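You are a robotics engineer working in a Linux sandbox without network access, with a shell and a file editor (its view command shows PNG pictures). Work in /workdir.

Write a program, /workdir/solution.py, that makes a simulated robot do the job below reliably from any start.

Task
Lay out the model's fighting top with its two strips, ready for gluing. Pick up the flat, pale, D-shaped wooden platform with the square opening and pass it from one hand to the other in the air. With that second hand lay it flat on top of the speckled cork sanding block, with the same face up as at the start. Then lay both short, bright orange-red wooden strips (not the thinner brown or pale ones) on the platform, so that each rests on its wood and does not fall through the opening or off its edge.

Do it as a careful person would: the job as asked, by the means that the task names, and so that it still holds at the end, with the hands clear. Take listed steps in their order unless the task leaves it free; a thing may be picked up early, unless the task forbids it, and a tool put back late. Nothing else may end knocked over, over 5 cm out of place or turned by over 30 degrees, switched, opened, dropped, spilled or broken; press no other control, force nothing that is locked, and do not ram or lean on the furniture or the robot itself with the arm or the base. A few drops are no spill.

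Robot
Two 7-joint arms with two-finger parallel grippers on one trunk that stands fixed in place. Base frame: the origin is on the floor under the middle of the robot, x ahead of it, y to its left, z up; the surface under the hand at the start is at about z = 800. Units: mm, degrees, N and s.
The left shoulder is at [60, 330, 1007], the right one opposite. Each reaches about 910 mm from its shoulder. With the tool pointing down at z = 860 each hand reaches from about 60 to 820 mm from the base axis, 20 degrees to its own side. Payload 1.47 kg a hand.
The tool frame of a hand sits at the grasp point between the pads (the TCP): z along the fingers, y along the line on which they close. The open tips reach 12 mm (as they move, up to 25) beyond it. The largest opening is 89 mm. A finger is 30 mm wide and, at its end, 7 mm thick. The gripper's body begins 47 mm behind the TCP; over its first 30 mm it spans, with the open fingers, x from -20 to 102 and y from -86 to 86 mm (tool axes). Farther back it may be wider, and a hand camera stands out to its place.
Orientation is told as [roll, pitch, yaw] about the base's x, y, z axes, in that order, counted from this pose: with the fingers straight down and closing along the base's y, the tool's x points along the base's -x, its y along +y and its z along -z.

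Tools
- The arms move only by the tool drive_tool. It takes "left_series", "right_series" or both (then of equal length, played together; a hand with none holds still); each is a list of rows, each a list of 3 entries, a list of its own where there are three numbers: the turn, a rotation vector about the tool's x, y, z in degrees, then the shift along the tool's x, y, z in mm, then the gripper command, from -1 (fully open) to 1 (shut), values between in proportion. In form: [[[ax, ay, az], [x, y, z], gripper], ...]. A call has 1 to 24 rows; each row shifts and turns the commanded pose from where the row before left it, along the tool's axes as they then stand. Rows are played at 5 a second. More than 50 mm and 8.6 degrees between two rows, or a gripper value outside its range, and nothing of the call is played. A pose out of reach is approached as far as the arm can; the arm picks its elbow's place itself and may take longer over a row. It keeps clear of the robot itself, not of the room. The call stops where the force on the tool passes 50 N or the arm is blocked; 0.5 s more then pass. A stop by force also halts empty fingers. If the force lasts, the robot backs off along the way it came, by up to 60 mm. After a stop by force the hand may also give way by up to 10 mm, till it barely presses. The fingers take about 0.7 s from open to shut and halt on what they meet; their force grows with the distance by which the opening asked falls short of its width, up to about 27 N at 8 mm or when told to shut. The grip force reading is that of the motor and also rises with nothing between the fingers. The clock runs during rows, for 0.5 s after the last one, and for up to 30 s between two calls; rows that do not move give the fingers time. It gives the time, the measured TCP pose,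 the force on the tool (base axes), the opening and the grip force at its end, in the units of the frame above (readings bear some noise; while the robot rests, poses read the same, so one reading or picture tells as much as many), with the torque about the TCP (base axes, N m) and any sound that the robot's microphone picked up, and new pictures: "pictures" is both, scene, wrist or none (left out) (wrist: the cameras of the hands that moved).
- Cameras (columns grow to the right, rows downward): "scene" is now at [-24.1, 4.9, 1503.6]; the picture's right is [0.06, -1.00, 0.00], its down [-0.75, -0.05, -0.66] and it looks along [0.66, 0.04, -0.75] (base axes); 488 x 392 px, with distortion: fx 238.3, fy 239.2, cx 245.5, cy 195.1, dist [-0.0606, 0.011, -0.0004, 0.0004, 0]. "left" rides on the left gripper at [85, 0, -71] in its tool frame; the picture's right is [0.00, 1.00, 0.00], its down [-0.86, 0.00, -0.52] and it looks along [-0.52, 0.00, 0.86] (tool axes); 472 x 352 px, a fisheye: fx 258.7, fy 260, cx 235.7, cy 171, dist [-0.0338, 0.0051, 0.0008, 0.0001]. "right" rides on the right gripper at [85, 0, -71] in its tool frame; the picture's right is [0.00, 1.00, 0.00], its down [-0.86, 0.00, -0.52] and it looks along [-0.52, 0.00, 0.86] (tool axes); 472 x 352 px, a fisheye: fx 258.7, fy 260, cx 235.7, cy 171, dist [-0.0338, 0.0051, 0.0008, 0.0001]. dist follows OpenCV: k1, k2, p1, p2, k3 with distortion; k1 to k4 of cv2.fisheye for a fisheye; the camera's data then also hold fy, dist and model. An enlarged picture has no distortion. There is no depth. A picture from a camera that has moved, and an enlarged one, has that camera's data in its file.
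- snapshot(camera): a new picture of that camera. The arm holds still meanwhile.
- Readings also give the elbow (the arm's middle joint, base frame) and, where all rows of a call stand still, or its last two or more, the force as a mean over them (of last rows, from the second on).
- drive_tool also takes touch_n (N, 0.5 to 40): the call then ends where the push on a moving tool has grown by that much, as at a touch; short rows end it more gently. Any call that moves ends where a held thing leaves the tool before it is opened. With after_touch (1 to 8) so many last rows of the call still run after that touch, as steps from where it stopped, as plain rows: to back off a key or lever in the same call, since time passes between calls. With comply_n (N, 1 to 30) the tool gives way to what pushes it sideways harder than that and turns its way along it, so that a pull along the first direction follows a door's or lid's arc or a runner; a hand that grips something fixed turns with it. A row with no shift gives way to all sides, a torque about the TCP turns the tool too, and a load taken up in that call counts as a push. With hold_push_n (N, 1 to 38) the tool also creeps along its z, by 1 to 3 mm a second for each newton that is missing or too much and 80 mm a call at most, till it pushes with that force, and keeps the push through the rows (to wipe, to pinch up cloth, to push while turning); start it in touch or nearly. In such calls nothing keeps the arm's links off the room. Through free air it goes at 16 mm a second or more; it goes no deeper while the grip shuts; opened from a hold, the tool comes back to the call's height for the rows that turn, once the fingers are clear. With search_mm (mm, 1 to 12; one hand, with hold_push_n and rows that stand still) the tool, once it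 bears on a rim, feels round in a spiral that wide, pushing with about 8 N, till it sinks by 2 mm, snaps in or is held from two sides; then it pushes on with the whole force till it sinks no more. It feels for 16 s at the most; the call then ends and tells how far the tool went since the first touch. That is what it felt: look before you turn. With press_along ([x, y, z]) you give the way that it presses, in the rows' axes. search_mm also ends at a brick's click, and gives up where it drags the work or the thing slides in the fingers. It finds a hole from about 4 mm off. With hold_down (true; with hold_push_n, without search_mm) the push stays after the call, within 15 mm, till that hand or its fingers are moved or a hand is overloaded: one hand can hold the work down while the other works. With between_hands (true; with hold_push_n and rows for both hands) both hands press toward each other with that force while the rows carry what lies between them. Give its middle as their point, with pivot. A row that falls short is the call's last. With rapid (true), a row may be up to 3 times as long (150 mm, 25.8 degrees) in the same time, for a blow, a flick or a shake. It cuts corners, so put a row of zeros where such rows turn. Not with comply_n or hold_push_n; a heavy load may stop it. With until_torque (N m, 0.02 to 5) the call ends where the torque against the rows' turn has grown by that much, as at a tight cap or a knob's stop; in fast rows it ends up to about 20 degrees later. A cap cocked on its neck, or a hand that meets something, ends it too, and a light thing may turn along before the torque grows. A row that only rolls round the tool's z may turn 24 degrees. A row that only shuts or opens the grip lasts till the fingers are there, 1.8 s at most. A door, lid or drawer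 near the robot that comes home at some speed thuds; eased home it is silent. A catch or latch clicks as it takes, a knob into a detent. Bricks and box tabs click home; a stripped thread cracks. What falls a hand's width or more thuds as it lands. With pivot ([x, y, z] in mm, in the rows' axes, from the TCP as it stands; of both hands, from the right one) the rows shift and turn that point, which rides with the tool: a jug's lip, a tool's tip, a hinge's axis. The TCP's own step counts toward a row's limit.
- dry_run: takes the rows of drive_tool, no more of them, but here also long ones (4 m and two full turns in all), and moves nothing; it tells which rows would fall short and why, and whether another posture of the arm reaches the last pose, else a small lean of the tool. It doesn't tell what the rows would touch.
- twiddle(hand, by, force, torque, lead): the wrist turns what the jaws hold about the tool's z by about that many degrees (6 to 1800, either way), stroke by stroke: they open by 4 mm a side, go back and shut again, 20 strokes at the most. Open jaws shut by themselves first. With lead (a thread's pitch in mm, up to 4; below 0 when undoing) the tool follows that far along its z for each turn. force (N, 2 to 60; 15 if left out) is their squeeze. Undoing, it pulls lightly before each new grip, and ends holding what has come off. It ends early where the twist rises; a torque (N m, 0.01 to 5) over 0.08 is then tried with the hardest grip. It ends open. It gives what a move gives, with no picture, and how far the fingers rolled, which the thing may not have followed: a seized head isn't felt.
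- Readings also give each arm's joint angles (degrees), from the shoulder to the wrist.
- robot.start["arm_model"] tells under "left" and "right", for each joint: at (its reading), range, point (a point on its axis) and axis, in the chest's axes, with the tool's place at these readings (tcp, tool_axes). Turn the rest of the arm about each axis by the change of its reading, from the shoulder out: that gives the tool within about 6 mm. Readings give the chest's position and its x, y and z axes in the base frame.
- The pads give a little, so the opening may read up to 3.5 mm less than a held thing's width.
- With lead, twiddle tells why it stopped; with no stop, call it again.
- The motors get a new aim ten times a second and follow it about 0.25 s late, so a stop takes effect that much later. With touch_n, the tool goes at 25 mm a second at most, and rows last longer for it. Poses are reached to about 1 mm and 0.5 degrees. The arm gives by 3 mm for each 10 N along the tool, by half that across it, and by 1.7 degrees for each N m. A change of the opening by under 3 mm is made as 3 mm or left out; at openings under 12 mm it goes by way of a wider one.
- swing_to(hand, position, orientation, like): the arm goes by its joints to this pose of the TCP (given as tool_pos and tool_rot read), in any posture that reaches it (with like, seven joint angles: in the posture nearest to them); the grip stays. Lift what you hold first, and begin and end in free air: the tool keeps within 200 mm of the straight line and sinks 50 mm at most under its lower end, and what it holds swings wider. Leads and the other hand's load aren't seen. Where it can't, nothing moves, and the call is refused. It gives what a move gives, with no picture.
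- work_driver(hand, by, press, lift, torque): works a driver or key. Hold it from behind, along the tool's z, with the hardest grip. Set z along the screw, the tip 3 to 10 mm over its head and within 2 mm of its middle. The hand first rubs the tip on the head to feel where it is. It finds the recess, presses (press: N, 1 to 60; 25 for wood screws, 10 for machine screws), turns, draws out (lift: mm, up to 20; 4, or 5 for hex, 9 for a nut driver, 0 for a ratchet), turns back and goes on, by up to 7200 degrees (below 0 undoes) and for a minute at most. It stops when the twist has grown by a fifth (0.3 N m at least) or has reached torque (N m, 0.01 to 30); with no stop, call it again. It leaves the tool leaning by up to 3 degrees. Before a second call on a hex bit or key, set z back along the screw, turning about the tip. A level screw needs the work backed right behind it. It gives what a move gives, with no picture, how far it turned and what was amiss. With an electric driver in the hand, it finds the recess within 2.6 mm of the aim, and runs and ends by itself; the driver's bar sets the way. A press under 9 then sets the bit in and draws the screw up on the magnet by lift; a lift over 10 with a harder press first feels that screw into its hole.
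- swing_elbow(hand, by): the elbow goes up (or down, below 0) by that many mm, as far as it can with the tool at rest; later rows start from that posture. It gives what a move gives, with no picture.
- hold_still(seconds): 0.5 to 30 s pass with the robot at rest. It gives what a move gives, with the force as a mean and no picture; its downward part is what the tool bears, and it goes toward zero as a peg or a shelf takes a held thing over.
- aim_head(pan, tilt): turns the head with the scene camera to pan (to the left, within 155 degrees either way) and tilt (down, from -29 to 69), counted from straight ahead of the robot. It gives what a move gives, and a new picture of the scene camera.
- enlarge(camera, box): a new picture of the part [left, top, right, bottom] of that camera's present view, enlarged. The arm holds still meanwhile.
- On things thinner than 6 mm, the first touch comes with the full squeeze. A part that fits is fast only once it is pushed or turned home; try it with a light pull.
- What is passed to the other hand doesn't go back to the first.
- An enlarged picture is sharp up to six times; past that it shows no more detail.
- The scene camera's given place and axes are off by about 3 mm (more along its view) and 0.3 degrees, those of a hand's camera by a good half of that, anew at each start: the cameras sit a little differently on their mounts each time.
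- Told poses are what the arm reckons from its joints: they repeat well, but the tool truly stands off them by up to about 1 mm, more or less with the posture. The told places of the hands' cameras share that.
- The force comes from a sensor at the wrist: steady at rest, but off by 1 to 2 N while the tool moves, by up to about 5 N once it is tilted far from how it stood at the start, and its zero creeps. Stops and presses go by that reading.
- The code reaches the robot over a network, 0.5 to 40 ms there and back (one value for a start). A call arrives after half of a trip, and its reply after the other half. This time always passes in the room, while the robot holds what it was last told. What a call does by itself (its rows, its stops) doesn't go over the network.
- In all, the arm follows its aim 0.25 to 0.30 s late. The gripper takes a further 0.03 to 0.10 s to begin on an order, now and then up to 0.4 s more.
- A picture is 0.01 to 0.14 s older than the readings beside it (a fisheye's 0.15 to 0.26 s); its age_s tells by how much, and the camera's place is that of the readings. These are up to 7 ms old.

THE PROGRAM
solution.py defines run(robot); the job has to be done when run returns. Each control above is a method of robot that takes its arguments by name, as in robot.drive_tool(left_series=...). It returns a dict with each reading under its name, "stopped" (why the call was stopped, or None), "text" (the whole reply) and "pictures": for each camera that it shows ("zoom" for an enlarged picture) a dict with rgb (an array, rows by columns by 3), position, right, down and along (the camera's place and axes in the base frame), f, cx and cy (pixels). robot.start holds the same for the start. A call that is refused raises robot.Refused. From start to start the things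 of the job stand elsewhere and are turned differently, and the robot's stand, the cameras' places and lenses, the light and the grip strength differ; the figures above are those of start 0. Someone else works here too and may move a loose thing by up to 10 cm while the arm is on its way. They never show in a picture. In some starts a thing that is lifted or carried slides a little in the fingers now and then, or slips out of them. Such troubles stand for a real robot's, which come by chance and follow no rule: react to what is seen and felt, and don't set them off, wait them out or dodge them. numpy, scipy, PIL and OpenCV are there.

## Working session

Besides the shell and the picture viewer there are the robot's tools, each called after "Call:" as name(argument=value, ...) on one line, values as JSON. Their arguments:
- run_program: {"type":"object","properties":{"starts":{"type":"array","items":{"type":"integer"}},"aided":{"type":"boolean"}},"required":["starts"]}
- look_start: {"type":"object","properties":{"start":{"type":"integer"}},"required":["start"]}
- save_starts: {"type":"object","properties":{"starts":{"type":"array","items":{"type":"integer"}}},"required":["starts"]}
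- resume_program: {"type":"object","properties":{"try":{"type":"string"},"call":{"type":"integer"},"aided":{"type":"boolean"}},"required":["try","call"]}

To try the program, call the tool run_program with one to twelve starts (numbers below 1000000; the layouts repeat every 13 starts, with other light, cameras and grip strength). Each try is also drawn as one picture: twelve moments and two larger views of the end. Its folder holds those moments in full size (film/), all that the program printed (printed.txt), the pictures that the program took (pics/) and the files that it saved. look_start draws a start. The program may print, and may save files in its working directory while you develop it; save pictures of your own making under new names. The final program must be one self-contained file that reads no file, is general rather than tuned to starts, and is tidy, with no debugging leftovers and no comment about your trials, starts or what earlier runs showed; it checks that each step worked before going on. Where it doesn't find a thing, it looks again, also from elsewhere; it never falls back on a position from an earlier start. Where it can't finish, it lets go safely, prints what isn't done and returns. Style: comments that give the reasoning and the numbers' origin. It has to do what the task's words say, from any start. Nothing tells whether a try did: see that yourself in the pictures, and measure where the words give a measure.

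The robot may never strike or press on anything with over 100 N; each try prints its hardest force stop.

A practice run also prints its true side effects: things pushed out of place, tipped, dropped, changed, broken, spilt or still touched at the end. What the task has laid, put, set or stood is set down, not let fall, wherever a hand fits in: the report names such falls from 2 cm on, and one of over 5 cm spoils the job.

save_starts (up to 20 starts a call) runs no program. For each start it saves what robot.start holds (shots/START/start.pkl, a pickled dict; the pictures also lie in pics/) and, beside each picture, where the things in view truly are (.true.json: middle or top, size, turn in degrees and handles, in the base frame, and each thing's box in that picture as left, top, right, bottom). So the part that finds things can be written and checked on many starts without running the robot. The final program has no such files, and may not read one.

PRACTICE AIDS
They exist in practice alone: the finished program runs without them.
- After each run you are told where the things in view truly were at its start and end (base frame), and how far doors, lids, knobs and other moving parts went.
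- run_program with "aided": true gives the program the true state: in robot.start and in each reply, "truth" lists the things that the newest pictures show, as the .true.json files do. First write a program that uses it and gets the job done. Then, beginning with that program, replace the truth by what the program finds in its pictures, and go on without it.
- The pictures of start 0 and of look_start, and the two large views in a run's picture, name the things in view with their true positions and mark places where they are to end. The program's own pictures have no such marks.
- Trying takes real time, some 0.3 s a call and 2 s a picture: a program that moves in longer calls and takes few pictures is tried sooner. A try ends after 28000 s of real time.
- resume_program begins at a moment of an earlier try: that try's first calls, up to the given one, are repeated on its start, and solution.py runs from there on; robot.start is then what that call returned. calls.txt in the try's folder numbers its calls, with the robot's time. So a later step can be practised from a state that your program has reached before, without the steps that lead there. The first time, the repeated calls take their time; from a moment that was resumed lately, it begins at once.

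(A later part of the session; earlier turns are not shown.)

```bash
cd /workdir && ls dev dev/src && cat dev/build.sh && wc -l dev/src/*.py && cat dev/src/d_job.py
```

```text
dev:
build.sh
chk121.py
chk121b.py
chk121c.py
ed.py
end48.py
endcheck.py
expect.py
final_v4.py
final_v5.py
final_v6.py
gj.sh
gr.sh
kin.py
lib0.py
looks.py
m1.png
m2.png
mont.py
off.py
pic.py
pr.sh
show.sh
src
src_v1
src_v2
src_v3
src_v4
src_v5
src_v5pre
src_v6
stats.py
takes.py
takes2.py
takes3.py
wall.py

dev/src:
a_base.py
b_arm.py
c_eyes.py
c_truth.py
c_vision.py
d_job.py
x_exp.py
z_debug.py
z_drop.py
z_ghost.py
z_rake.py
cd /workdir/dev/src; cat a_base.py b_arm.py c_vision.py c_eyes.py d_job.py $1 > /workdir/solution.py; python3 -m py_compile /workdir/solution.py && wc -l /workdir/solution.py
  139 dev/src/a_base.py
  270 dev/src/b_arm.py
  220 dev/src/c_eyes.py
   62 dev/src/c_truth.py
  236 dev/src/c_vision.py
  503 dev/src/d_job.py
   23 dev/src/x_exp.py
   79 dev/src/z_debug.py
   18 dev/src/z_drop.py
   57 dev/src/z_ghost.py
    7 dev/src/z_rake.py
 1614 total


# ---------------------------------------------------------------------------- grips

@dataclass(frozen=True, eq=False)
class Grip:
    """A way for a hand to hold a thing."""
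    kind: str
    purpose: str  # "pass", "carry" or "rake"
    turn: float  # The hand's yaw less the thing's.
    lean: float
    offset: np.ndarray  # The middle of the thing's top, in tool axes.
    width: float  # Of the thing, between the pads.
    opening: float  # On the way down: 5 mm or more to spare a side, for the camera's error.
    ask: float  # The opening that holds it: about 5 mm under its width gives over 20 N.
    cost: float = 0.0  # On the scale of Arm.strain.

    def stance(self, point, yaw):
        stance = Stance(point, yaw + self.turn, self.lean)
        return stance.shifted(-stance.axes @ self.offset)

    def fits(self, reading):
        return abs(reading - self.width) < 3  # The pads give by about that much.


def make_grip(kind, purpose, turn, lean, ahead, width, opening, ask, depth=0.0, cost=0.0):
    """The thing's middle lies `ahead` of the fingers' lowest corner, its underside `depth` above."""
    offset = toe(width) + [ahead, 0, THIN + depth] @ Stance(np.zeros(3), 0, lean).axes
    return Grip(kind, purpose, turn, lean, offset, width, opening, ask, cost)


def patch_middle(lean):
    """A leaning pad meets a 3 mm edge in a triangle; this far ahead of the lowest corner
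    lies its centroid, but never beyond the middle of the finger."""
    return min(15.0, (cos(lean) ** 2 - sin(lean) ** 2) / max(sin(lean) * cos(lean), 1e-3))


# The platform's sides are straight from u = -6 to 28. To pass it, the first hand takes one
# end of that stretch and leans away from the other as far as its body clears the bench.
PASSING_GRIPS = [make_grip("platform", "pass", 0, 58, 7.0, 73.7, 84, 69),
                 make_grip("platform", "pass", 180, 58, 23.5, 73.7, 84, 69, cost=0.5)]
# Otherwise it is held near its balance point, rather by the straight sides than by the round
# front. Leaning adds reach, but needs more room and leaves less of the pad on the edge.
CARRYING_GRIPS = (
    [make_grip("platform", "carry", turn, lean, patch_middle(lean) - 5 * cos(turn), 73.7, 84, 69,
               cost=lean / 30)
     for lean in (20, 32, 45, 55) for turn in (0, 180)]
    + [make_grip("platform", "carry", turn, lean, patch_middle(lean), 56.6, 66, 52, cost=1 + lean / 30)
       for lean in (20, 32, 45, 55) for turn in (90, -90)])
# The pads end 1.5 mm short of the rounded fingertips. Upright, they could ride up over a
# strip; a lean of 10 degrees brings their corners down.
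STRIP_GRIPS = [make_grip("strip", "carry", turn, lean, patch_middle(lean), 5, 20, 0, cost=lean / 25)
               for lean in (10, 20, 33, 46, 60) for turn in (0, 180)]
# A far strip that lies crosswise leaves the hand no way to lean toward it. The fingertips can
# still go down behind it and pull it nearer. That is the last resort, hence the cost.
RAKES = [make_grip("strip", "rake", turn + skew, lean, -14 - abs(skew) / 3, 16, 16, 16,
                   cost=7 + lean / 15 + abs(skew) / 15)
         for lean in (30, 45, 58) for turn in (90, -90) for skew in (-45, -22, 0, 22, 45)]


def taking_grip(given):
    """The second hand's grip: from the opposite end, on what is left of the straight sides,
    and 32.5 mm (a finger's width and a gap) from the first. In the air the pads can reach
    7 mm below the platform, which puts enough of them on its edge to keep it from tipping."""
    giver_ahead = (Stance(np.zeros(3), 0, given.lean).axes @ (given.offset - toe(given.width)))[0]
    least, most = (26.0, 30.0) if given.turn == 0 else (9.5, 15.0)
    ahead = max(least, 32.5 - giver_ahead)
    if ahead > most:
        raise Trouble("the first hand leaves no room on the platform")
    return make_grip("platform", "carry", 180 - given.turn, 60, ahead, 73.7, 85, 69, depth=7)


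def cheapest(options, count):
    """The best of some tuples that begin with their cost."""
    possible = (option for option in options if option[0] < math.inf)
    return sorted(possible, key=lambda option: option[0])[:count]


# ---------------------------------------------------------------------------- the job

class Job:
    HOVER = 55.0  # Over a grip: clear of the block, and the thing fills the hand's picture.
    PASS_HEIGHT = BENCH + 75  # Room for the hands' bodies, and no far fall.
    # The bands beside the opening run from v = 15.6 to the rim at 34.4; this is their middle,
    # drawn in a little for the round front.
    SEAT = 23.5
    # The hand's lowest points when it leans, in tool axes: finger links, body and wrist.
    UNDERSIDE = np.vstack([corners((-15,), (-50, 0, 50), (-30, -10)),
                           corners((-20,), (-86, 0, 86), (-47, -77)), corners((-45,), (0,), (-130, -170))])
    # A step takes under a minute and a smooth job four to six of them.
    MOST_STEPS, MOST_REPEATS = 30, 8

    def __init__(self, robot):
        self.rig = Rig(robot)
        self.arms = [Arm(self.rig, side) for side in ("left", "right")]
        self.eyes = Eyes(self.rig, self.arms)
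        self.block = None  # The block, as a hand has measured it.
        self.taker = None  # The second hand, once it has had the platform.
        self.passed = self.laid = False
        self.detours = 0  # How often the present thing has been put aside.
        self.due = "passing the platform, laying it and laying the strips"

    def other(self, arm):
        return self.arms[arm is self.arms[0]]

    def holder(self):
        return next((arm for arm in self.arms if arm.hold), None)

    def park_free_hands(self):
        for arm in self.arms:
            if not arm.hold:
                arm.park()

    def detour_cost(self, kind):
        """For putting a thing aside to take it anew: more than two stances near a limit, and
        more again each time, so that it can't go on for ever."""
        return {"platform": 12, "strip": 10}[kind] + 5 * self.detours

    def find_all(self, kind):
        """The things of this kind that no hand holds; looks for any that is missing."""
        if self.eyes.missing(kind):
            self.park_free_hands()
            if self.holder():
                self.stand_aside(self.holder())
            if not self.eyes.search(kind):
                raise Unfinished(f"the {kind} is nowhere to be seen")
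        return self.eyes.all(kind)

    def find(self, kind):
        return self.find_all(kind)[0]

    def approach(self, options):
        """Options are tuples of cost, arm, a stance to go to, stances that must be possible
        after it, and a label. Goes to the cheapest that has a way; returns its arm and label."""
        for _, arm, hover, then, label in cheapest(options, 12):
            self.park_free_hands()
            route = arm.route(hover, *then)
            if route:
                arm.travel(route)
                return arm, label
        raise Trouble("no hand finds a way")

    def size_up_block(self):
        """The head places things to 2 cm only, and a loaded hand sees little of what is under
        it, so a free hand takes a close look at the block."""
        if self.find("block") is not self.block:
            self.block, options = self.find("block"), []
            for arm in self.arms:
                yaw = bearing(self.block.point - arm.shoulder)
                # From 100 mm above, these leans and distances have it in mid-picture.
                for lean, ahead in () if arm.hold else ((30, 55), (55, 105)):
                    stance = Stance(self.block.point + 100 * UP - ahead * heading(yaw), yaw, lean)
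                    options.append((arm.strain(stance) + lean / 30, arm, stance, [], None))
            arm, _ = self.approach(options)
            self.block = self.eyes.measure(arm, self.block)
        return self.block

    def grip_cost(self, arm, grip, point, yaw):
        """For taking or setting down a thing there. Beside the block, the hand has to keep
        about a centimetre from it."""
        stance = grip.stance(point, yaw)
        half = grip.opening / 2 + 7  # A finger is 7 mm thick.
        tips = corners((-15, 15), (-half, half), (toe(grip.opening)[2],))
        hand = stance.point + np.vstack([tips, self.UNDERSIDE]) @ stance.axes.T
        crowded = (point[2] < self.block.point[2] - 10
                   and ((self.block.margin(hand) > -8) & (hand[:, 2] < self.block.point[2] + 10)).any())
        return grip.cost + arm.strain(stance) + 20 * crowded

    def reach_for(self, thing, choices):
        """Stand the open fingers round a thing, by the best of the choices of cost, arm and
        grip. Returns arm, grip and the thing as measured on the way."""
        options = []
        for cost, arm, grip in choices:
            stance = grip.stance(thing.point, thing.yaw)
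            cost += self.grip_cost(arm, grip, thing.point, thing.yaw)
            options.append((cost, arm, stance.shifted(UP * self.HOVER), [stance], grip))
        arm, grip = self.approach(options)
        arm.set_jaws(WIDE_OPEN)
        thing = self.eyes.measure(arm, thing)
        stance = grip.stance(thing.point, thing.yaw)
        arm.asked = grip.opening
        arm.follow([stance.shifted(UP * 30)], step=10)
        # The tips move out as they close, so open ones touch the bench that much later.
        closing = (toe(grip.width) - toe(grip.opening))[2] * cos(grip.lean)
        height = arm.lower(stance.shifted(-UP * closing))
        if height > 8:  # More than the mat and the thing itself would explain.
            arm.failed.append(stance)
            raise Trouble(f"something is in the way of the {arm.side} hand")
        # Pressed 0.8 mm into the touch, about 3 N, the tips stay down as they close.
        arm.follow([stance.shifted(UP * (max(height, -3.5) - 0.8))])
        return arm, grip, thing

    def take(self, arm, grip, thing):
        arm.set_jaws(grip.ask)
        if not grip.fits(arm.read("width")):
            arm.set_jaws(grip.opening)
            arm.failed.append(arm.stance())
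            raise Trouble(f"the {arm.side} hand missed the {thing.kind}")
        arm.hold = grip
        self.eyes.known.remove(thing)
        arm.rise(self.HOVER)

    def rake(self, arm, grip, strip):
        """Pull a strip toward the robot, just far enough for an upright hand to take it."""
        here = arm.stance()
        way = -heading(here.yaw)
        gap = (strip.point - here.point - here.axes @ toe(grip.width)) @ way - SIZE["strip"][1]
        for pull in range(50, 160, 10):
            raked = Thing("strip", strip.point + way * pull, here.yaw + 90)
            if min(arm.strain(plain.stance(raked.point, raked.yaw)) for plain in STRIP_GRIPS[:4]) < 2:
                break
        # With most of the press taken off, the tips just brush the mat.
        arm.follow([here.shifted(UP * 0.6 + way * (gap + pull))], step=4, touch_n=10)
        self.eyes.known[self.eyes.known.index(strip)] = raked  # Measured before it is taken.
        arm.follow([arm.stance().shifted(UP * self.HOVER - way * 25)], step=15)

    def set_down(self, arm, point, yaw, check=lambda: None):
        """Lower the held thing till it bears, and let go only if `check` raises no Trouble."""
        grip = arm.hold
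        stance = grip.stance(point, yaw)
        arm.follow([stance.shifted(UP * 25)], step=15)
        height = arm.lower(stance, margin=9)
        check()
        # No touch means no support. It may come early by the 7 mm that fingers reach below
        # their load, and by the errors.
        if not -7 < height < 12:
            raise Trouble(f"the {grip.kind} doesn't come to rest where it should")
        arm.rise(0.8)  # Takes the press off, so that the opening fingers drag nothing along.
        arm.hold = None
        self.eyes.known.append(Thing(grip.kind, point, yaw))
        arm.set_jaws(grip.width + 10)  # Wider, they could sweep a strip off the platform.
        with suppress(Trouble):  # Near the trunk the arm may fall short; half the way will do.
            arm.rise(self.HOVER)
        if arm.pose()[0][2] < stance.point[2] + self.HOVER / 2:
            raise Trouble(f"the {arm.side} hand doesn't get clear of the {grip.kind}")
        arm.set_jaws(WIDE_OPEN)

    def put_aside(self, arm, choices=None):
        """Set the held thing down on the bare bench, where one of the choices of cost, arm and
        grip takes it up most easily. That counts double; 10 cm or a quarter turn count 1."""
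        grips = PASSING_GRIPS if arm.hold.kind == "platform" else STRIP_GRIPS
        choices = cheapest(choices or [(0, arm, grip) for grip in grips], 8)
        options, here = [], arm.stance()
        for spot in self.eyes.free_spots():
            point = spot + UP * THIN
            for twist in range(-90, 91, 30):
                yaw = bearing(point - arm.shoulder) + twist - arm.hold.turn
                stance = arm.hold.stance(point, yaw)
                cost = (self.grip_cost(arm, arm.hold, point, yaw)
                        + apart(point, here.point) / 100 + abs(wrap(stance.yaw - here.yaw)) / 90)
                if cost < math.inf:
                    cost += 2 * min(more + self.grip_cost(next_arm, grip, point, yaw)
                                    for more, next_arm, grip in choices)
                    options.append((cost, arm, stance.shifted(UP * self.HOVER), [stance], (point, yaw)))
        self.set_down(arm, *self.approach(options)[1])
        self.detours += 1

    def stand_aside(self, arm):
        """Take a loaded hand about 35 degrees out of the head's line of sight, but keep it
        over the bench in case its load slips."""
        options = []
        for spot in self.eyes.free_spots():
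            stance = Stance(at_height(spot, arm.TRAVEL), bearing(spot - arm.shoulder), arm.hold.lean)
            aside = arm.outward * (bearing(spot) - bearing(self.eyes.hint))
            options.append((arm.strain(stance) + abs(aside - 35) / 5, arm, stance, [], None))
        self.approach(options)

    def layings(self, arm, grip, block):
        """Options for laying the platform on the block. Best is lengthwise: the platform is
        wider than the block, so the fingers pass down beside it. Otherwise they land on the
        cork first, and the platform goes 5 mm further to have its free end on it too."""
        for turn in range(0, 360, 45):
            yaw = block.yaw + turn
            straddles = (turn + grip.turn) % 180 == 0 and grip.width > SIZE["block"][1]
            point = block.point + UP * THIN + (0 if straddles else 5) * heading(yaw + grip.turn)
            stance = grip.stance(point, yaw)
            cost = arm.strain(stance) + (0 if straddles else 10 if turn % 90 else 8)
            yield cost, arm, stance.shifted(UP * 40), [stance], (point, yaw)

    def laying_cost(self, arm, block):
        """Of the best laying to which the parked arm would have a way as the second hand."""
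        for cost, _, hover, then, _ in cheapest(self.layings(arm, taking_grip(PASSING_GRIPS[0]), block), 4):
            if arm.route(hover, *then):
                return cost
        return 100.0  # Dearer than any stance, but still worth trying if there is nothing else.

    def fetch_platform(self, block):
        """Get the platform into a passing grip of the hand whose partner can lay it best. If
        no such grip reaches it, carry it to where one does. Returns that hand once it is so."""
        self.park_free_hands()
        lay = {arm: self.laying_cost(self.other(arm), block) for arm in self.arms if arm is not self.taker}
        passing = [(cost, arm, grip) for arm, cost in lay.items() for grip in PASSING_GRIPS]
        if not self.holder():
            detour = min(lay.values()) + self.detour_cost("platform")
            carrying = [(detour, arm, grip) for arm in self.arms for grip in CARRYING_GRIPS]
            self.take(*self.reach_for(self.find("platform"), passing + carrying))
        if self.holder().hold.purpose != "pass":
            self.put_aside(self.holder(), passing)
        return self.holder()

    def meetings(self, giver, taker, block):
        """Options for where the hands meet: over the bare bench, facing each other about
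        across the robot, and near both platform and block."""
        grip, here = taking_grip(giver.hold), giver.load().point
        for spot in self.eyes.free_spots():
            point = at_height(spot, self.PASS_HEIGHT)
            for across in range(-30, 31, 15):
                yaw = -90 * giver.outward + across - giver.hold.turn
                stance = giver.hold.stance(point, yaw)
                cost = (giver.strain(stance) + taker.strain(grip.stance(point, yaw))
                        + (apart(point, here) + apart(point, block.point)) / 150)
                yield cost, giver, stance, [], (point, yaw)

    def pass_platform(self):
        block = self.size_up_block()
        giver = self.fetch_platform(block)
        if not giver:
            return
        taker = self.other(giver)
        _, (point, yaw) = self.approach(self.meetings(giver, taker, block))
        # The taker waits 70 mm off, more than the platform's length, while the giver checks
        # how the platform sits and makes up for it.
        grip = taking_grip(giver.hold)
        taker.asked = grip.opening
        taker.travel(taker.route(grip.stance(point, yaw).behind(70), grip.stance(point, yaw)))
        giver.hold = self.eyes.measure_hold(giver)
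        grip = taking_grip(giver.hold)
        giver.follow([giver.hold.stance(point, yaw)])
        stance = grip.stance(point, yaw)
        taker.follow([stance.behind(40)], step=20)
        taker.follow([stance], step=5, touch_n=5)
        taker.set_jaws(grip.ask)
        if not grip.fits(taker.read("width")):
            taker.set_jaws(grip.opening)
            raise Trouble("the second hand missed the platform")
        taker.hold, giver.hold, self.taker = grip, None, taker
        giver.set_jaws(WIDE_OPEN)
        taker.check_hold()
        self.passed, self.detours = True, 0
        giver.follow([giver.stance().behind(55)], step=15)  # Its tips end 3 cm over the platform.

    def lay_platform(self):
        """Only the second hand has the platform from the pass on, also after a slip."""
        def check_cork():
            if not self.eyes.cork_shows(arm):
                self.eyes.forget(block)
                raise Trouble("the block isn't under the platform")

        arm, block = self.taker, self.size_up_block()
        if not arm.hold:
            choices = [(min(way[0] for way in self.layings(arm, grip, block)), arm, grip)
                       for grip in CARRYING_GRIPS]
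            self.take(*self.reach_for(self.find("platform"), choices))
        _, (point, yaw) = self.approach(self.layings(arm, arm.hold, block))
        arm.hold = self.eyes.measure_hold(arm)
        self.set_down(arm, point, yaw, check_cork)
        self.laid, self.detours, self.due = True, 0, "laying the strips"
        self.eyes.measure(arm, self.find("platform"), block)
        self.block = self.find("block")

    def seat(self, platform, side):
        """Where a strip's top belongs; 1.5 mm toward the back, away from the round front."""
        return platform.point + platform.axes @ [1.5, side * self.SEAT, THIN]

    def seatings(self, arm, grip, platform, side):
        """Options for laying a strip on its seat: either end may point forward."""
        for turn in (0, 180):
            stance = grip.stance(self.seat(platform, side), platform.yaw + turn)
            yield arm.strain(stance), arm, stance.shifted(UP * 40), [stance], turn

    def side_of(self, strip, platform):
        """The side of the opening on which a strip lies securely, or 0: its middle is at
        least half its width inside the band, and it runs about along it."""
        u, v, _ = platform.local(strip.point)
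        secure = abs(u) < 14 and 18 < abs(v) < 32 and abs(wrap(strip.yaw - platform.yaw, 180)) < 25
        return int(np.sign(v)) if secure else 0

    def strip_choices(self, strip, seating):
        """Choices for taking a strip. One that leads to no good seating costs a detour."""
        best = min(choice[0] for choice in seating)
        choices = [(min(cost, best + self.detour_cost("strip")), arm, grip) for cost, arm, grip in seating]
        if strip.point @ heading(self.eyes.pan) < 650:  # An upright hand reaches well beyond.
            return choices
        choices += [(best, arm, rake) for arm in self.arms for rake in RAKES
                    if abs(arm.twist(rake.stance(strip.point, strip.yaw))) < 30]
        # This far back, a wrist that leans sideways would stand among the machines.
        return [(cost + (5 * sin(grip.lean) * sin(arm.twist(grip.stance(strip.point, strip.yaw)))) ** 2,
                 arm, grip) for cost, arm, grip in choices]

    def lay_strip(self, platform, side):
        def check_platform():
            # More than the hand's camera errs by, less than the band has to spare.
            if apart(self.eyes.measure(arm, platform).point, platform.point) > 5:
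                raise Trouble("the platform has moved")

        seating = [(min(way[0] for way in self.seatings(arm, grip, platform, side)), arm, grip)
                   for arm in self.arms for grip in STRIP_GRIPS]
        if not self.holder():
            # One that isn't laid yet; the higher first, as it may lie on the platform askew.
            strip = max(self.find_all("strip"),
                        key=lambda one: (not self.side_of(one, platform), one.point[2]))
            arm, grip, strip = self.reach_for(strip, self.strip_choices(strip, seating))
            if grip.purpose == "rake":
                self.rake(arm, grip, strip)
                return
            self.take(arm, grip, strip)
        arm = self.holder()
        options = list(self.seatings(arm, arm.hold, platform, side))
        if min(way[0] for way in options) > min(way[0] for way in seating) + self.detour_cost("strip"):
            self.put_aside(arm, seating)
            return
        _, turn = self.approach(options)
        platform = self.eyes.measure(arm, platform)
        self.set_down(arm, self.seat(platform, side), platform.yaw + turn, check_platform)
        self.detours = 0
        platform = self.find("platform")
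        self.eyes.measure(arm, platform, *(strip for strip in self.eyes.all("strip")
                                           if platform.margin(strip.point) > 0))

    def step(self):
        """Do the next thing that is due, going by what was seen last. Returns False if nothing is."""
        if not self.passed:
            self.pass_platform()
            return True
        if self.laid:
            # With its middle 12 mm inside the block's edge it can't tip, even with the strips.
            block, platform = self.find("block"), self.find("platform")
            self.laid = platform.point[2] > block.point[2] and block.margin(platform.point) > 12
        if not self.laid:
            self.due = "laying the platform and the strips"
            if self.holder() and self.holder().hold.kind == "strip":
                self.put_aside(self.holder())
            self.lay_platform()
            return True
        free = {1, -1} - {self.side_of(strip, platform) for strip in self.find_all("strip")}
        if free:
            self.due = f"laying {len(free)} of the strips"
            self.lay_strip(platform, max(free))
        return bool(free)

    def back_off(self):
        """Park the free hands and lift a loaded one clear."""
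        for arm in self.arms:
            arm.check_hold()
        self.park_free_hands()
        for arm in self.arms:
            if not arm.hold:
                arm.set_jaws(WIDE_OPEN)
            elif arm.pose()[0][2] < arm.TRAVEL - 20:
                arm.rise(arm.TRAVEL - arm.pose()[0][2])

    def do(self):
        """Step on till nothing is due. After trouble the step is repeated; every second time
        with a fresh grip, every third time with everything sought anew."""
        repeats = 0
        for _ in range(self.MOST_STEPS):
            try:
                if repeats:
                    self.back_off()
                    if repeats % 2 == 0 and self.holder():
                        self.put_aside(self.holder())
                        self.back_off()
                    if repeats % 3 == 0:
                        self.eyes.known = []
                if not self.step():
                    return
                repeats = 0
            except Trouble as trouble:
                print(f"Trying again: {trouble}.")
                repeats += 1
                if repeats > self.MOST_REPEATS:
                    break
        raise Unfinished("repeating it didn't help")

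    def leave(self):
        """Set down whatever is still held and take both hands away."""
        for last_resort in (False, False, True, True):
            try:
                self.back_off()
                arm = self.holder()
                if arm and last_resort:  # No way to a free spot: straight down till it bears.
                    with suppress(Trouble):
                        arm.follow([replace(arm.stance(), point=at_height(arm.pose()[0], BENCH))],
                                   step=3, touch_n=3)
                    arm.hold = None
                    arm.set_jaws(WIDE_OPEN)
                elif arm:
                    self.put_aside(arm)
                self.back_off()
                return
            except Trouble as trouble:
                print(f"While clearing the hands: {trouble}.")


def run(robot):
    job = Job(robot)
    try:
        job.do()
        print("Done: the platform lies on the block with both strips on it.")
    except Unfinished as reason:
        print(f"Not done: {job.due}; {reason}.")
    finally:
        job.leave()
```

```bash
cd /workdir && sh dev/build.sh && cat dev/src/a_base.py dev/src/b_arm.py
```

```text
1368 /workdir/solution.py
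"""Lay out a model's fighting top on the cork block, with its two strips on it.

The head finds the platform, the block and the strips. A hand's camera measures each again
right before it is touched, since the head is less exact and someone may have moved it.
One hand takes the platform by its side edges, leaning far over so that one end stays free;
the other hand takes that end in the air and lays the platform on the block. The strips go
on the two solid bands beside the opening. Heights are always felt, as the parts are no
thicker than the cameras' error. After every step the program works out anew what is due,
so a thing that was moved or lost is sought and fetched again.

Units are mm, degrees and N, in the robot's base frame. The robot's figures come from its
data sheet and arm model; those of the things are measured on them or in their pictures.
"""
import itertools
import math
from contextlib import suppress
from dataclasses import dataclass, replace

import cv2
import numpy as np
from scipy.spatial.transform import Rotation

UP = np.array([0.0, 0.0, 1.0])
BENCH = 800.0  # Data sheet. The cutting mat on it is 3 mm higher.
WIDE_OPEN = 89.0  # Data sheet.
THIN = 3.0  # Thickness of the strips, and of the platform at its rim.

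# Measured sizes along a thing's own axes u, v and up. The platform's u runs from its round
# front to its straight back.
SIZE = {"platform": (56.6, 73.7, THIN), "block": (110.0, 62.0, 30.0), "strip": (54.0, 5.0, THIN)}
COUNT = {"platform": 1, "block": 1, "strip": 2}
PERIOD = {"platform": 360, "block": 180, "strip": 180}  # The turn after which it looks the same.


class Trouble(Exception):
    """A step didn't work; looking again and repeating it may."""


class Unfinished(Exception):
    """The job can't be finished."""


# ---------------------------------------------------------------------------- geometry

def sin(degrees):
    return math.sin(math.radians(degrees))


def cos(degrees):
    return math.cos(math.radians(degrees))


def wrap(degrees, period=360.0):
    return (degrees + period / 2) % period - period / 2


def heading(degrees):
    return np.array([cos(degrees), sin(degrees), 0.0])


def bearing(vector):
    return math.degrees(math.atan2(vector[1], vector[0]))


def apart(a, b):
    """Distance as seen from above."""
    return math.hypot(a[0] - b[0], a[1] - b[1])


def at_height(point, z):
    return np.array([point[0], point[1], z])


def turn_between(axes, other):
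    """The rotation vector, in `axes`, that turns them into `other`."""
    return Rotation.from_matrix(axes.T @ other).as_rotvec(degrees=True)


def corners(xs, ys, zs):
    return np.array(list(itertools.product(xs, ys, zs)), float)


@dataclass(frozen=True, eq=False)
class Thing:
    """Something lying flat: the middle of its top face and the heading of its u axis."""
    kind: str
    point: np.ndarray
    yaw: float
    score: float = 0.0  # How well a picture matched it, up to 1.

    @property
    def axes(self):
        return np.column_stack([heading(self.yaw), heading(self.yaw + 90), UP])

    def local(self, point):
        return (point - self.point) @ self.axes

    def margin(self, point):
        """How far a point lies inside the thing's bounding rectangle, seen from above."""
        return (np.array(SIZE[self.kind][:2]) / 2 - abs(self.local(point)[..., :2])).min(axis=-1)

    def hull(self, slack):
        """Corner points that enclose the thing."""
        u, v = np.array(SIZE[self.kind][:2]) / 2 + slack
        outline = corners((-u, u), (-v, v), (0,))
        if self.kind == "platform":  # Its round front, as three facets a side.
            outline = np.vstack([corners((u, -8), (-v, v), (0,)), corners((8 - u,), (4 - v, v - 4), (0,)),
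                                 corners((-u,), (-18, 18), (0,))])
        top = self.point + outline @ self.axes.T
        return np.vstack([top + UP, top - UP * SIZE[self.kind][2]])


@dataclass(frozen=True, eq=False)
class Stance:
    """A tool pose whose fingers close level. They lean by `lean` from straight down toward
    the heading `yaw`, with the hand's camera on the upper side. A loaded hand keeps its
    lean, so what it holds stays flat and the same face up."""
    point: np.ndarray
    yaw: float
    lean: float

    @property
    def axes(self):
        x = cos(self.lean) * heading(self.yaw) + sin(self.lean) * UP
        z = sin(self.lean) * heading(self.yaw) - cos(self.lean) * UP
        return np.column_stack([x, np.cross(z, x), z])

    def shifted(self, shift):
        return replace(self, point=self.point + shift)

    def behind(self, by):
        return self.shifted(-by * self.axes[:, 2])


def toe(opening):
    """The lowest corner of the leaning, 30 mm wide fingers, in tool axes. They swing on
    links: an arc of 55 mm gives the data sheet's tips, 12 mm beyond the TCP when open and
    25 mm at the most."""
    return np.array([-15.0, 0.0, math.sqrt(55 ** 2 - (opening / 2 - 9) ** 2) - 29.7])


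# ---------------------------------------------------------------------------- moving

class Rig:
    """The robot, with its latest readings."""

    def __init__(self, robot):
        self.robot = robot
        self.now = dict(robot.start)

    def call(self, name, **arguments):
        try:
            reply = getattr(self.robot, name)(**arguments)
        except self.robot.Refused as refusal:
            raise Trouble(f"{name} was refused: {refusal}") from refusal
        self.now.update(reply)
        return reply


class Arm:
    """One arm: where it can go, how it gets there and what it holds."""

    TRAVEL = BENCH + 95  # Keeps the fingertips some 30 mm over the block and what lies on it.
    STEP, TURN = 42.0, 7.5  # A row may have 50 mm and 8.6 degrees.
    ASIDE = 70.0  # Parked this far round, a hand is out of the head's view and the other's way.

    def __init__(self, rig, side):
        self.rig, self.side = rig, side
        self.outward = 1 if side == "left" else -1
        self.shoulder = np.array(rig.now["chest position"]) + [60, 330 * self.outward, 0]  # Data sheet.
        self.facing = rig.now["head pan, tilt"][0]  # The head starts out looking at the work.
        self.asked = WIDE_OPEN  # The opening that the fingers are told.
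        self.hold = None  # The Grip on what it holds.
        self.failed = []  # Stances that didn't work out.

    def read(self, name):
        return np.array(self.rig.now[f"{self.side}_{name}"], float)

    def pose(self):
        turned = Rotation.from_euler("xyz", self.read("tool_rot"), degrees=True)
        return self.read("tool_pos"), turned.as_matrix() @ np.diag([-1.0, 1.0, -1.0])

    def stance(self):
        """The present pose. Its yaw is counted from the line out of the shoulder, so that
        turning from one yaw to another never winds the wrist through its stop."""
        point, axes = self.pose()
        radial = bearing(point - self.shoulder)
        yaw = radial + wrap(bearing(axes[:, 1]) + 90 - radial)
        return Stance(point, yaw, math.degrees(math.atan2(axes[2, 0], -axes[2, 2])))

    def load(self):
        """Where the held thing is, going by the grip."""
        stance = self.stance()
        return Thing(self.hold.kind, stance.point + stance.axes @ self.hold.offset,
                     stance.yaw - self.hold.turn)

    def parts(self):
        """Corner points of what hides things from the hand's own camera: the data sheet's
        fingers and body with a few mm to spare, and the knuckles as that camera shows them."""
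        (point, axes), opening = self.pose(), float(self.read("width"))
        pad = corners((-17, 17), (-1, 11), (-70, 2))
        knuckle = np.vstack([corners((-10, 10), (0, 16), (-36,)), corners((-10, 10), (0, 32), (-62,))])
        fingers = [(part + [0, opening / 2, toe(opening)[2]]) * [1, side, 1]
                   for part in (pad, knuckle) for side in (1, -1)]
        return [point + part @ axes.T for part in fingers + [corners((-20, 40), (-86, 86), (-47,))]]

    def twist(self, stance):
        """How far the hand is turned from pointing straight away from its shoulder."""
        return wrap(stance.yaw - bearing(stance.point - self.shoulder))

    def stretch(self, stance):
        """From shoulder to wrist. In the arm model the wrist lies 247 mm behind the TCP and
        76 mm off its axis, on whichever side the last joint turns it."""
        x, y, z = stance.axes.T @ (self.shoulder - stance.point)
        return math.hypot(math.hypot(x, y) - 76, z + 247)

    def strain(self, stance):
        """A cost for ranking stances: under 1 is easy, about 5 is near a joint's limit.
        Upper arm and forearm measure 649 mm together; beyond 560 the elbow is within 60
        degrees of straight, under 235 within 40 of folded. Stances like one that has failed
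        count as near a limit too, so that a repeat goes another way."""
        stretch = self.stretch(stance)
        if stretch > 644:
            return math.inf
        doubt = sum(4 + 4 * (abs(stance.lean - old.lean) < 5) for old in self.failed
                    if apart(stance.point, old.point) < 70 and abs(wrap(stance.yaw - old.yaw)) < 20)
        return ((max(0, stretch - 560) / 40) ** 2 + (max(0, 235 - stretch) / 40) ** 2
                + (max(0, abs(self.twist(stance)) - 60) / 30) ** 2 + stretch / 1000 + doubt)

    def around(self, direction, radius, z):
        return at_height(self.shoulder + radius * heading(direction), z)

    def within(self, stance, least, most):
        """The stance, moved toward or away from the shoulder to lie between two radii."""
        radius = np.clip(apart(stance.point, self.shoulder), least, most)
        point = self.around(bearing(stance.point - self.shoulder), radius, stance.point[2])
        return replace(stance, point=point)

    def poses(self, stances, step, turn):
        """Straight lines from here through the stances, cut into steps."""
        here, poses = self.stance(), []
        for there in stances:
            yaw = bearing(there.point - self.shoulder) + self.twist(there)
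            count = math.ceil(max(np.linalg.norm(there.point - here.point) / step,
                                  math.hypot(yaw - here.yaw, there.lean - here.lean) / turn, 1))
            for part in np.arange(1, count + 1) / count:
                poses.append(Stance(here.point + part * (there.point - here.point),
                                    here.yaw + part * (yaw - here.yaw),
                                    here.lean + part * (there.lean - here.lean)))
            here = poses[-1]
        return poses

    def rows(self, poses):
        (point, axes), rows = self.pose(), []
        for pose in poses:
            rows.append([turn_between(axes, pose.axes).tolist(),
                         (axes.T @ (pose.point - point)).tolist(), self.command()])
            point, axes = pose.point, pose.axes
        return rows

    def command(self):
        return 1 - 2 * self.asked / WIDE_OPEN

    def play(self, rows, rest=2, **options):
        """Returns why the rows were stopped, if they were. Two rows of rest outlast the
        arm's lag of 0.3 s and the age of a hand's picture."""
        rows = rows + [[[0, 0, 0], [0, 0, 0], self.command()]] * rest
        return self.rig.call("drive_tool", **{f"{self.side}_series": rows}, **options)["stopped"]

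    def can(self, stances):
        """Whether the arm can go through the stances from where it is."""
        # With the wrist closer than 200 mm to the shoulder, the elbow would whip round.
        closest = min(map(self.stretch, self.poses(stances, self.STEP, self.TURN)))
        if closest < min(200, *map(self.stretch, (self.stance(), *stances))) - 10:
            return False
        for coarser in (1, 1.5, 2, 3, 4, 6):  # A dry run takes only 24 rows, but long ones.
            poses = self.poses(stances, self.STEP * coarser, self.TURN * coarser)
            if len(poses) <= 24:
                reply = self.rig.call("dry_run", **{f"{self.side}_series": self.rows(poses)})
                return "every row is in reach" in reply["text"]
        return False

    def follow(self, stances, step=STEP, again=True, **options):
        """Drive through the stances, and check that the hand arrives and keeps its load."""
        poses = self.poses(stances, step, self.TURN)
        for first in range(0, len(poses), 22):  # 24 rows a call, with those of rest.
            part = poses[first:first + 22]
            stopped = self.play(self.rows(part), **options)
            if stopped and "left the tool" in stopped and not self.hold:
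                return self.follow(stances, step, **options)  # That was let go on purpose.
            self.check_hold()
            # Rows are relative, so the half degree by which a pose is missed adds 1 % of the way.
            point, axes = self.pose()
            arrived = (np.linalg.norm(point - part[-1].point) < 4 + 0.01 * step * len(part)
                       and np.linalg.norm(turn_between(axes, part[-1].axes)) < 1)
            if not (arrived or stopped) and again:  # A fast joint may just be lagging.
                return self.follow(poses[first + len(part) - 1:], step, again=False, **options)
            if stopped or not arrived:
                self.failed.append(stances[-1])
                raise Trouble(f"the {self.side} hand didn't arrive ({stopped or 'out of reach'})")

    def check_hold(self):
        """Grips ask for about 5 mm less than the thing's width; only empty fingers get there."""
        if self.hold and self.read("width") < self.asked + 1.5:
            kind, self.hold = self.hold.kind, None
            raise Trouble(f"the {kind} left the {self.side} hand")

    def routes(self, goal):
        """Ways to the goal at travel height, the most direct first."""
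        here = self.stance()
        if apart(here.point, goal.point) < 20 and abs(wrap(goal.yaw - here.yaw)) < 15:
            yield [goal]
        start, end = (replace(s, point=at_height(s.point, max(s.point[2], self.TRAVEL)))
                      for s in (here, goal))
        # Tall machines stand behind the work, so the last quarter of the reach is entered
        # only straight from the shoulder, with all turning done.
        tail = [self.within(end, 0, 650), end, goal]
        if not self.hold and apart(here.point, self.shoulder) < 450 < apart(goal.point, self.shoulder):
            # In the arm model the upper arm stands upright with the hand about 550 mm out. It
            # tips on through there only if the hand goes straight away from the shoulder;
            # otherwise the first joint spins round toward its stop.
            first, last = (bearing(s.point - self.shoulder) for s in (here, goal))
            arc = [Stance(self.around(way, 400, start.point[2]), way, 20)
                   for way in ((first + last) / 2, last)]
            yield [start, *arc, Stance(self.around(last, 580, BENCH + 150), last, 20), *tail]
        yield [start, *tail]
        # The wrist turns most freely at half the arm's reach, and leaning puts it further back.
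        middle = (start.point + end.point) / 2
        radius = np.clip(apart(middle, self.shoulder), 380, 460) + 150 * sin(goal.lean)
        easy = self.around(bearing(middle - self.shoulder), radius, middle[2])
        yield [start, replace(start, point=easy), replace(end, point=easy), *tail]
        # Round the shoulder instead of under it.
        wide = [self.within(s, 330 + 100 * sin(s.lean), 650) for s in (start, end)]
        yaw = bearing(easy - self.shoulder) + (self.twist(start) + self.twist(end)) / 2
        yield [start, wide[0], Stance(easy, yaw, (start.lean + end.lean) / 2), wide[1], *tail]
        if not self.hold:  # Upright and higher up, the last joint alone does the turning.
            easy = at_height(easy, max(easy[2], BENCH + 200))
            yield [start, Stance(easy, start.yaw, 0), Stance(easy, end.yaw, 0), *tail]

    def route(self, goal, *then):
        """A way to the goal from which the arm can go on through `then`, or None."""
        for route in self.routes(goal):
            if self.can(route + list(then)):
                return route
        self.failed.append(goal)
        return None

    def travel(self, route):
        """The route's last stretch goes slowly and ends at a touch. 15 N is three times the
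        worst error of the force reading."""
        if route is None:
            raise Trouble(f"the {self.side} hand finds no way")
        self.follow(route[:-2])
        self.follow(route[-2:], touch_n=15)

    def set_jaws(self, opening):
        if opening != self.asked:
            self.asked = opening
            self.play([], rest=1)  # Such a row lasts till the fingers are there.

    def swing(self, goal):
        """Go by the joints, which also undoes an awkward posture."""
        here = self.stance()
        if here.point[2] < BENCH + 170:  # A swing may sink by 50 mm and stray: first up and back.
            radius = np.clip(apart(here.point, self.shoulder) - 60, 300, 640)
            clear = self.around(bearing(here.point - self.shoulder), radius, BENCH + 190)
            with suppress(Trouble):
                self.follow([here.shifted(UP * max(40, self.TRAVEL - here.point[2])),
                             replace(here, point=clear)])
            if self.pose()[0][2] < self.TRAVEL - 15:
                raise Trouble(f"the {self.side} hand doesn't get clear of the bench")
        # The elbow up, the arm in one upright plane and the wrist in the middle of its range.
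        radial = bearing(goal.point - self.shoulder)
        like = [-self.outward * radial, -45, 0, 135, 0, 65, self.outward * self.twist(goal)]
        angles = Rotation.from_matrix(goal.axes @ np.diag([-1, 1, -1])).as_euler("xyz", degrees=True)
        stopped = self.rig.call("swing_to", hand=self.side, position=goal.point.tolist(),
                                orientation=angles.tolist(), like=like)["stopped"]
        if stopped:
            raise Trouble(f"the {self.side} hand didn't arrive ({stopped})")

    def park(self, direction=ASIDE, radius=400.0):
        """To an easy posture at about the height where the hands start, which is free air."""
        direction = self.facing + self.outward * direction
        goal = Stance(self.around(direction, radius, BENCH + 290), direction, 20)
        if np.linalg.norm(self.pose()[0] - goal.point) > 10:
            try:
                self.swing(goal)
            except Trouble:
                self.travel(self.route(goal))

    def lower(self, goal, margin=6.0):
        """Down toward `goal` till something bears. Returns how far above `goal` that was.
        `margin` covers the mat's 3 mm and the errors of camera and arm. Within it the hand
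        creeps at 6 mm/s, so the 0.25 s that a stop takes cost 1.5 mm, or 5 N."""
        self.play(self.rows(self.poses([goal.shifted(UP * margin)], 5, self.TURN)), touch_n=5)
        height = margin
        for _ in range(4):
            poses = self.poses([goal.shifted(-UP * margin)], 1.2, self.TURN)
            stopped = self.play(self.rows(poses[:24]), rest=0, touch_n=2)
            self.play([])
            self.check_hold()
            before, height = height, self.pose()[0][2] - goal.point[2]
            # The force reading is off by up to 2 N in motion: an early touch has to repeat.
            if height < 1.5 or (stopped and abs(before - height) < 0.5):
                break
        return height

    def rise(self, by):
        self.follow([self.stance().shifted(UP * by)], step=20)
```

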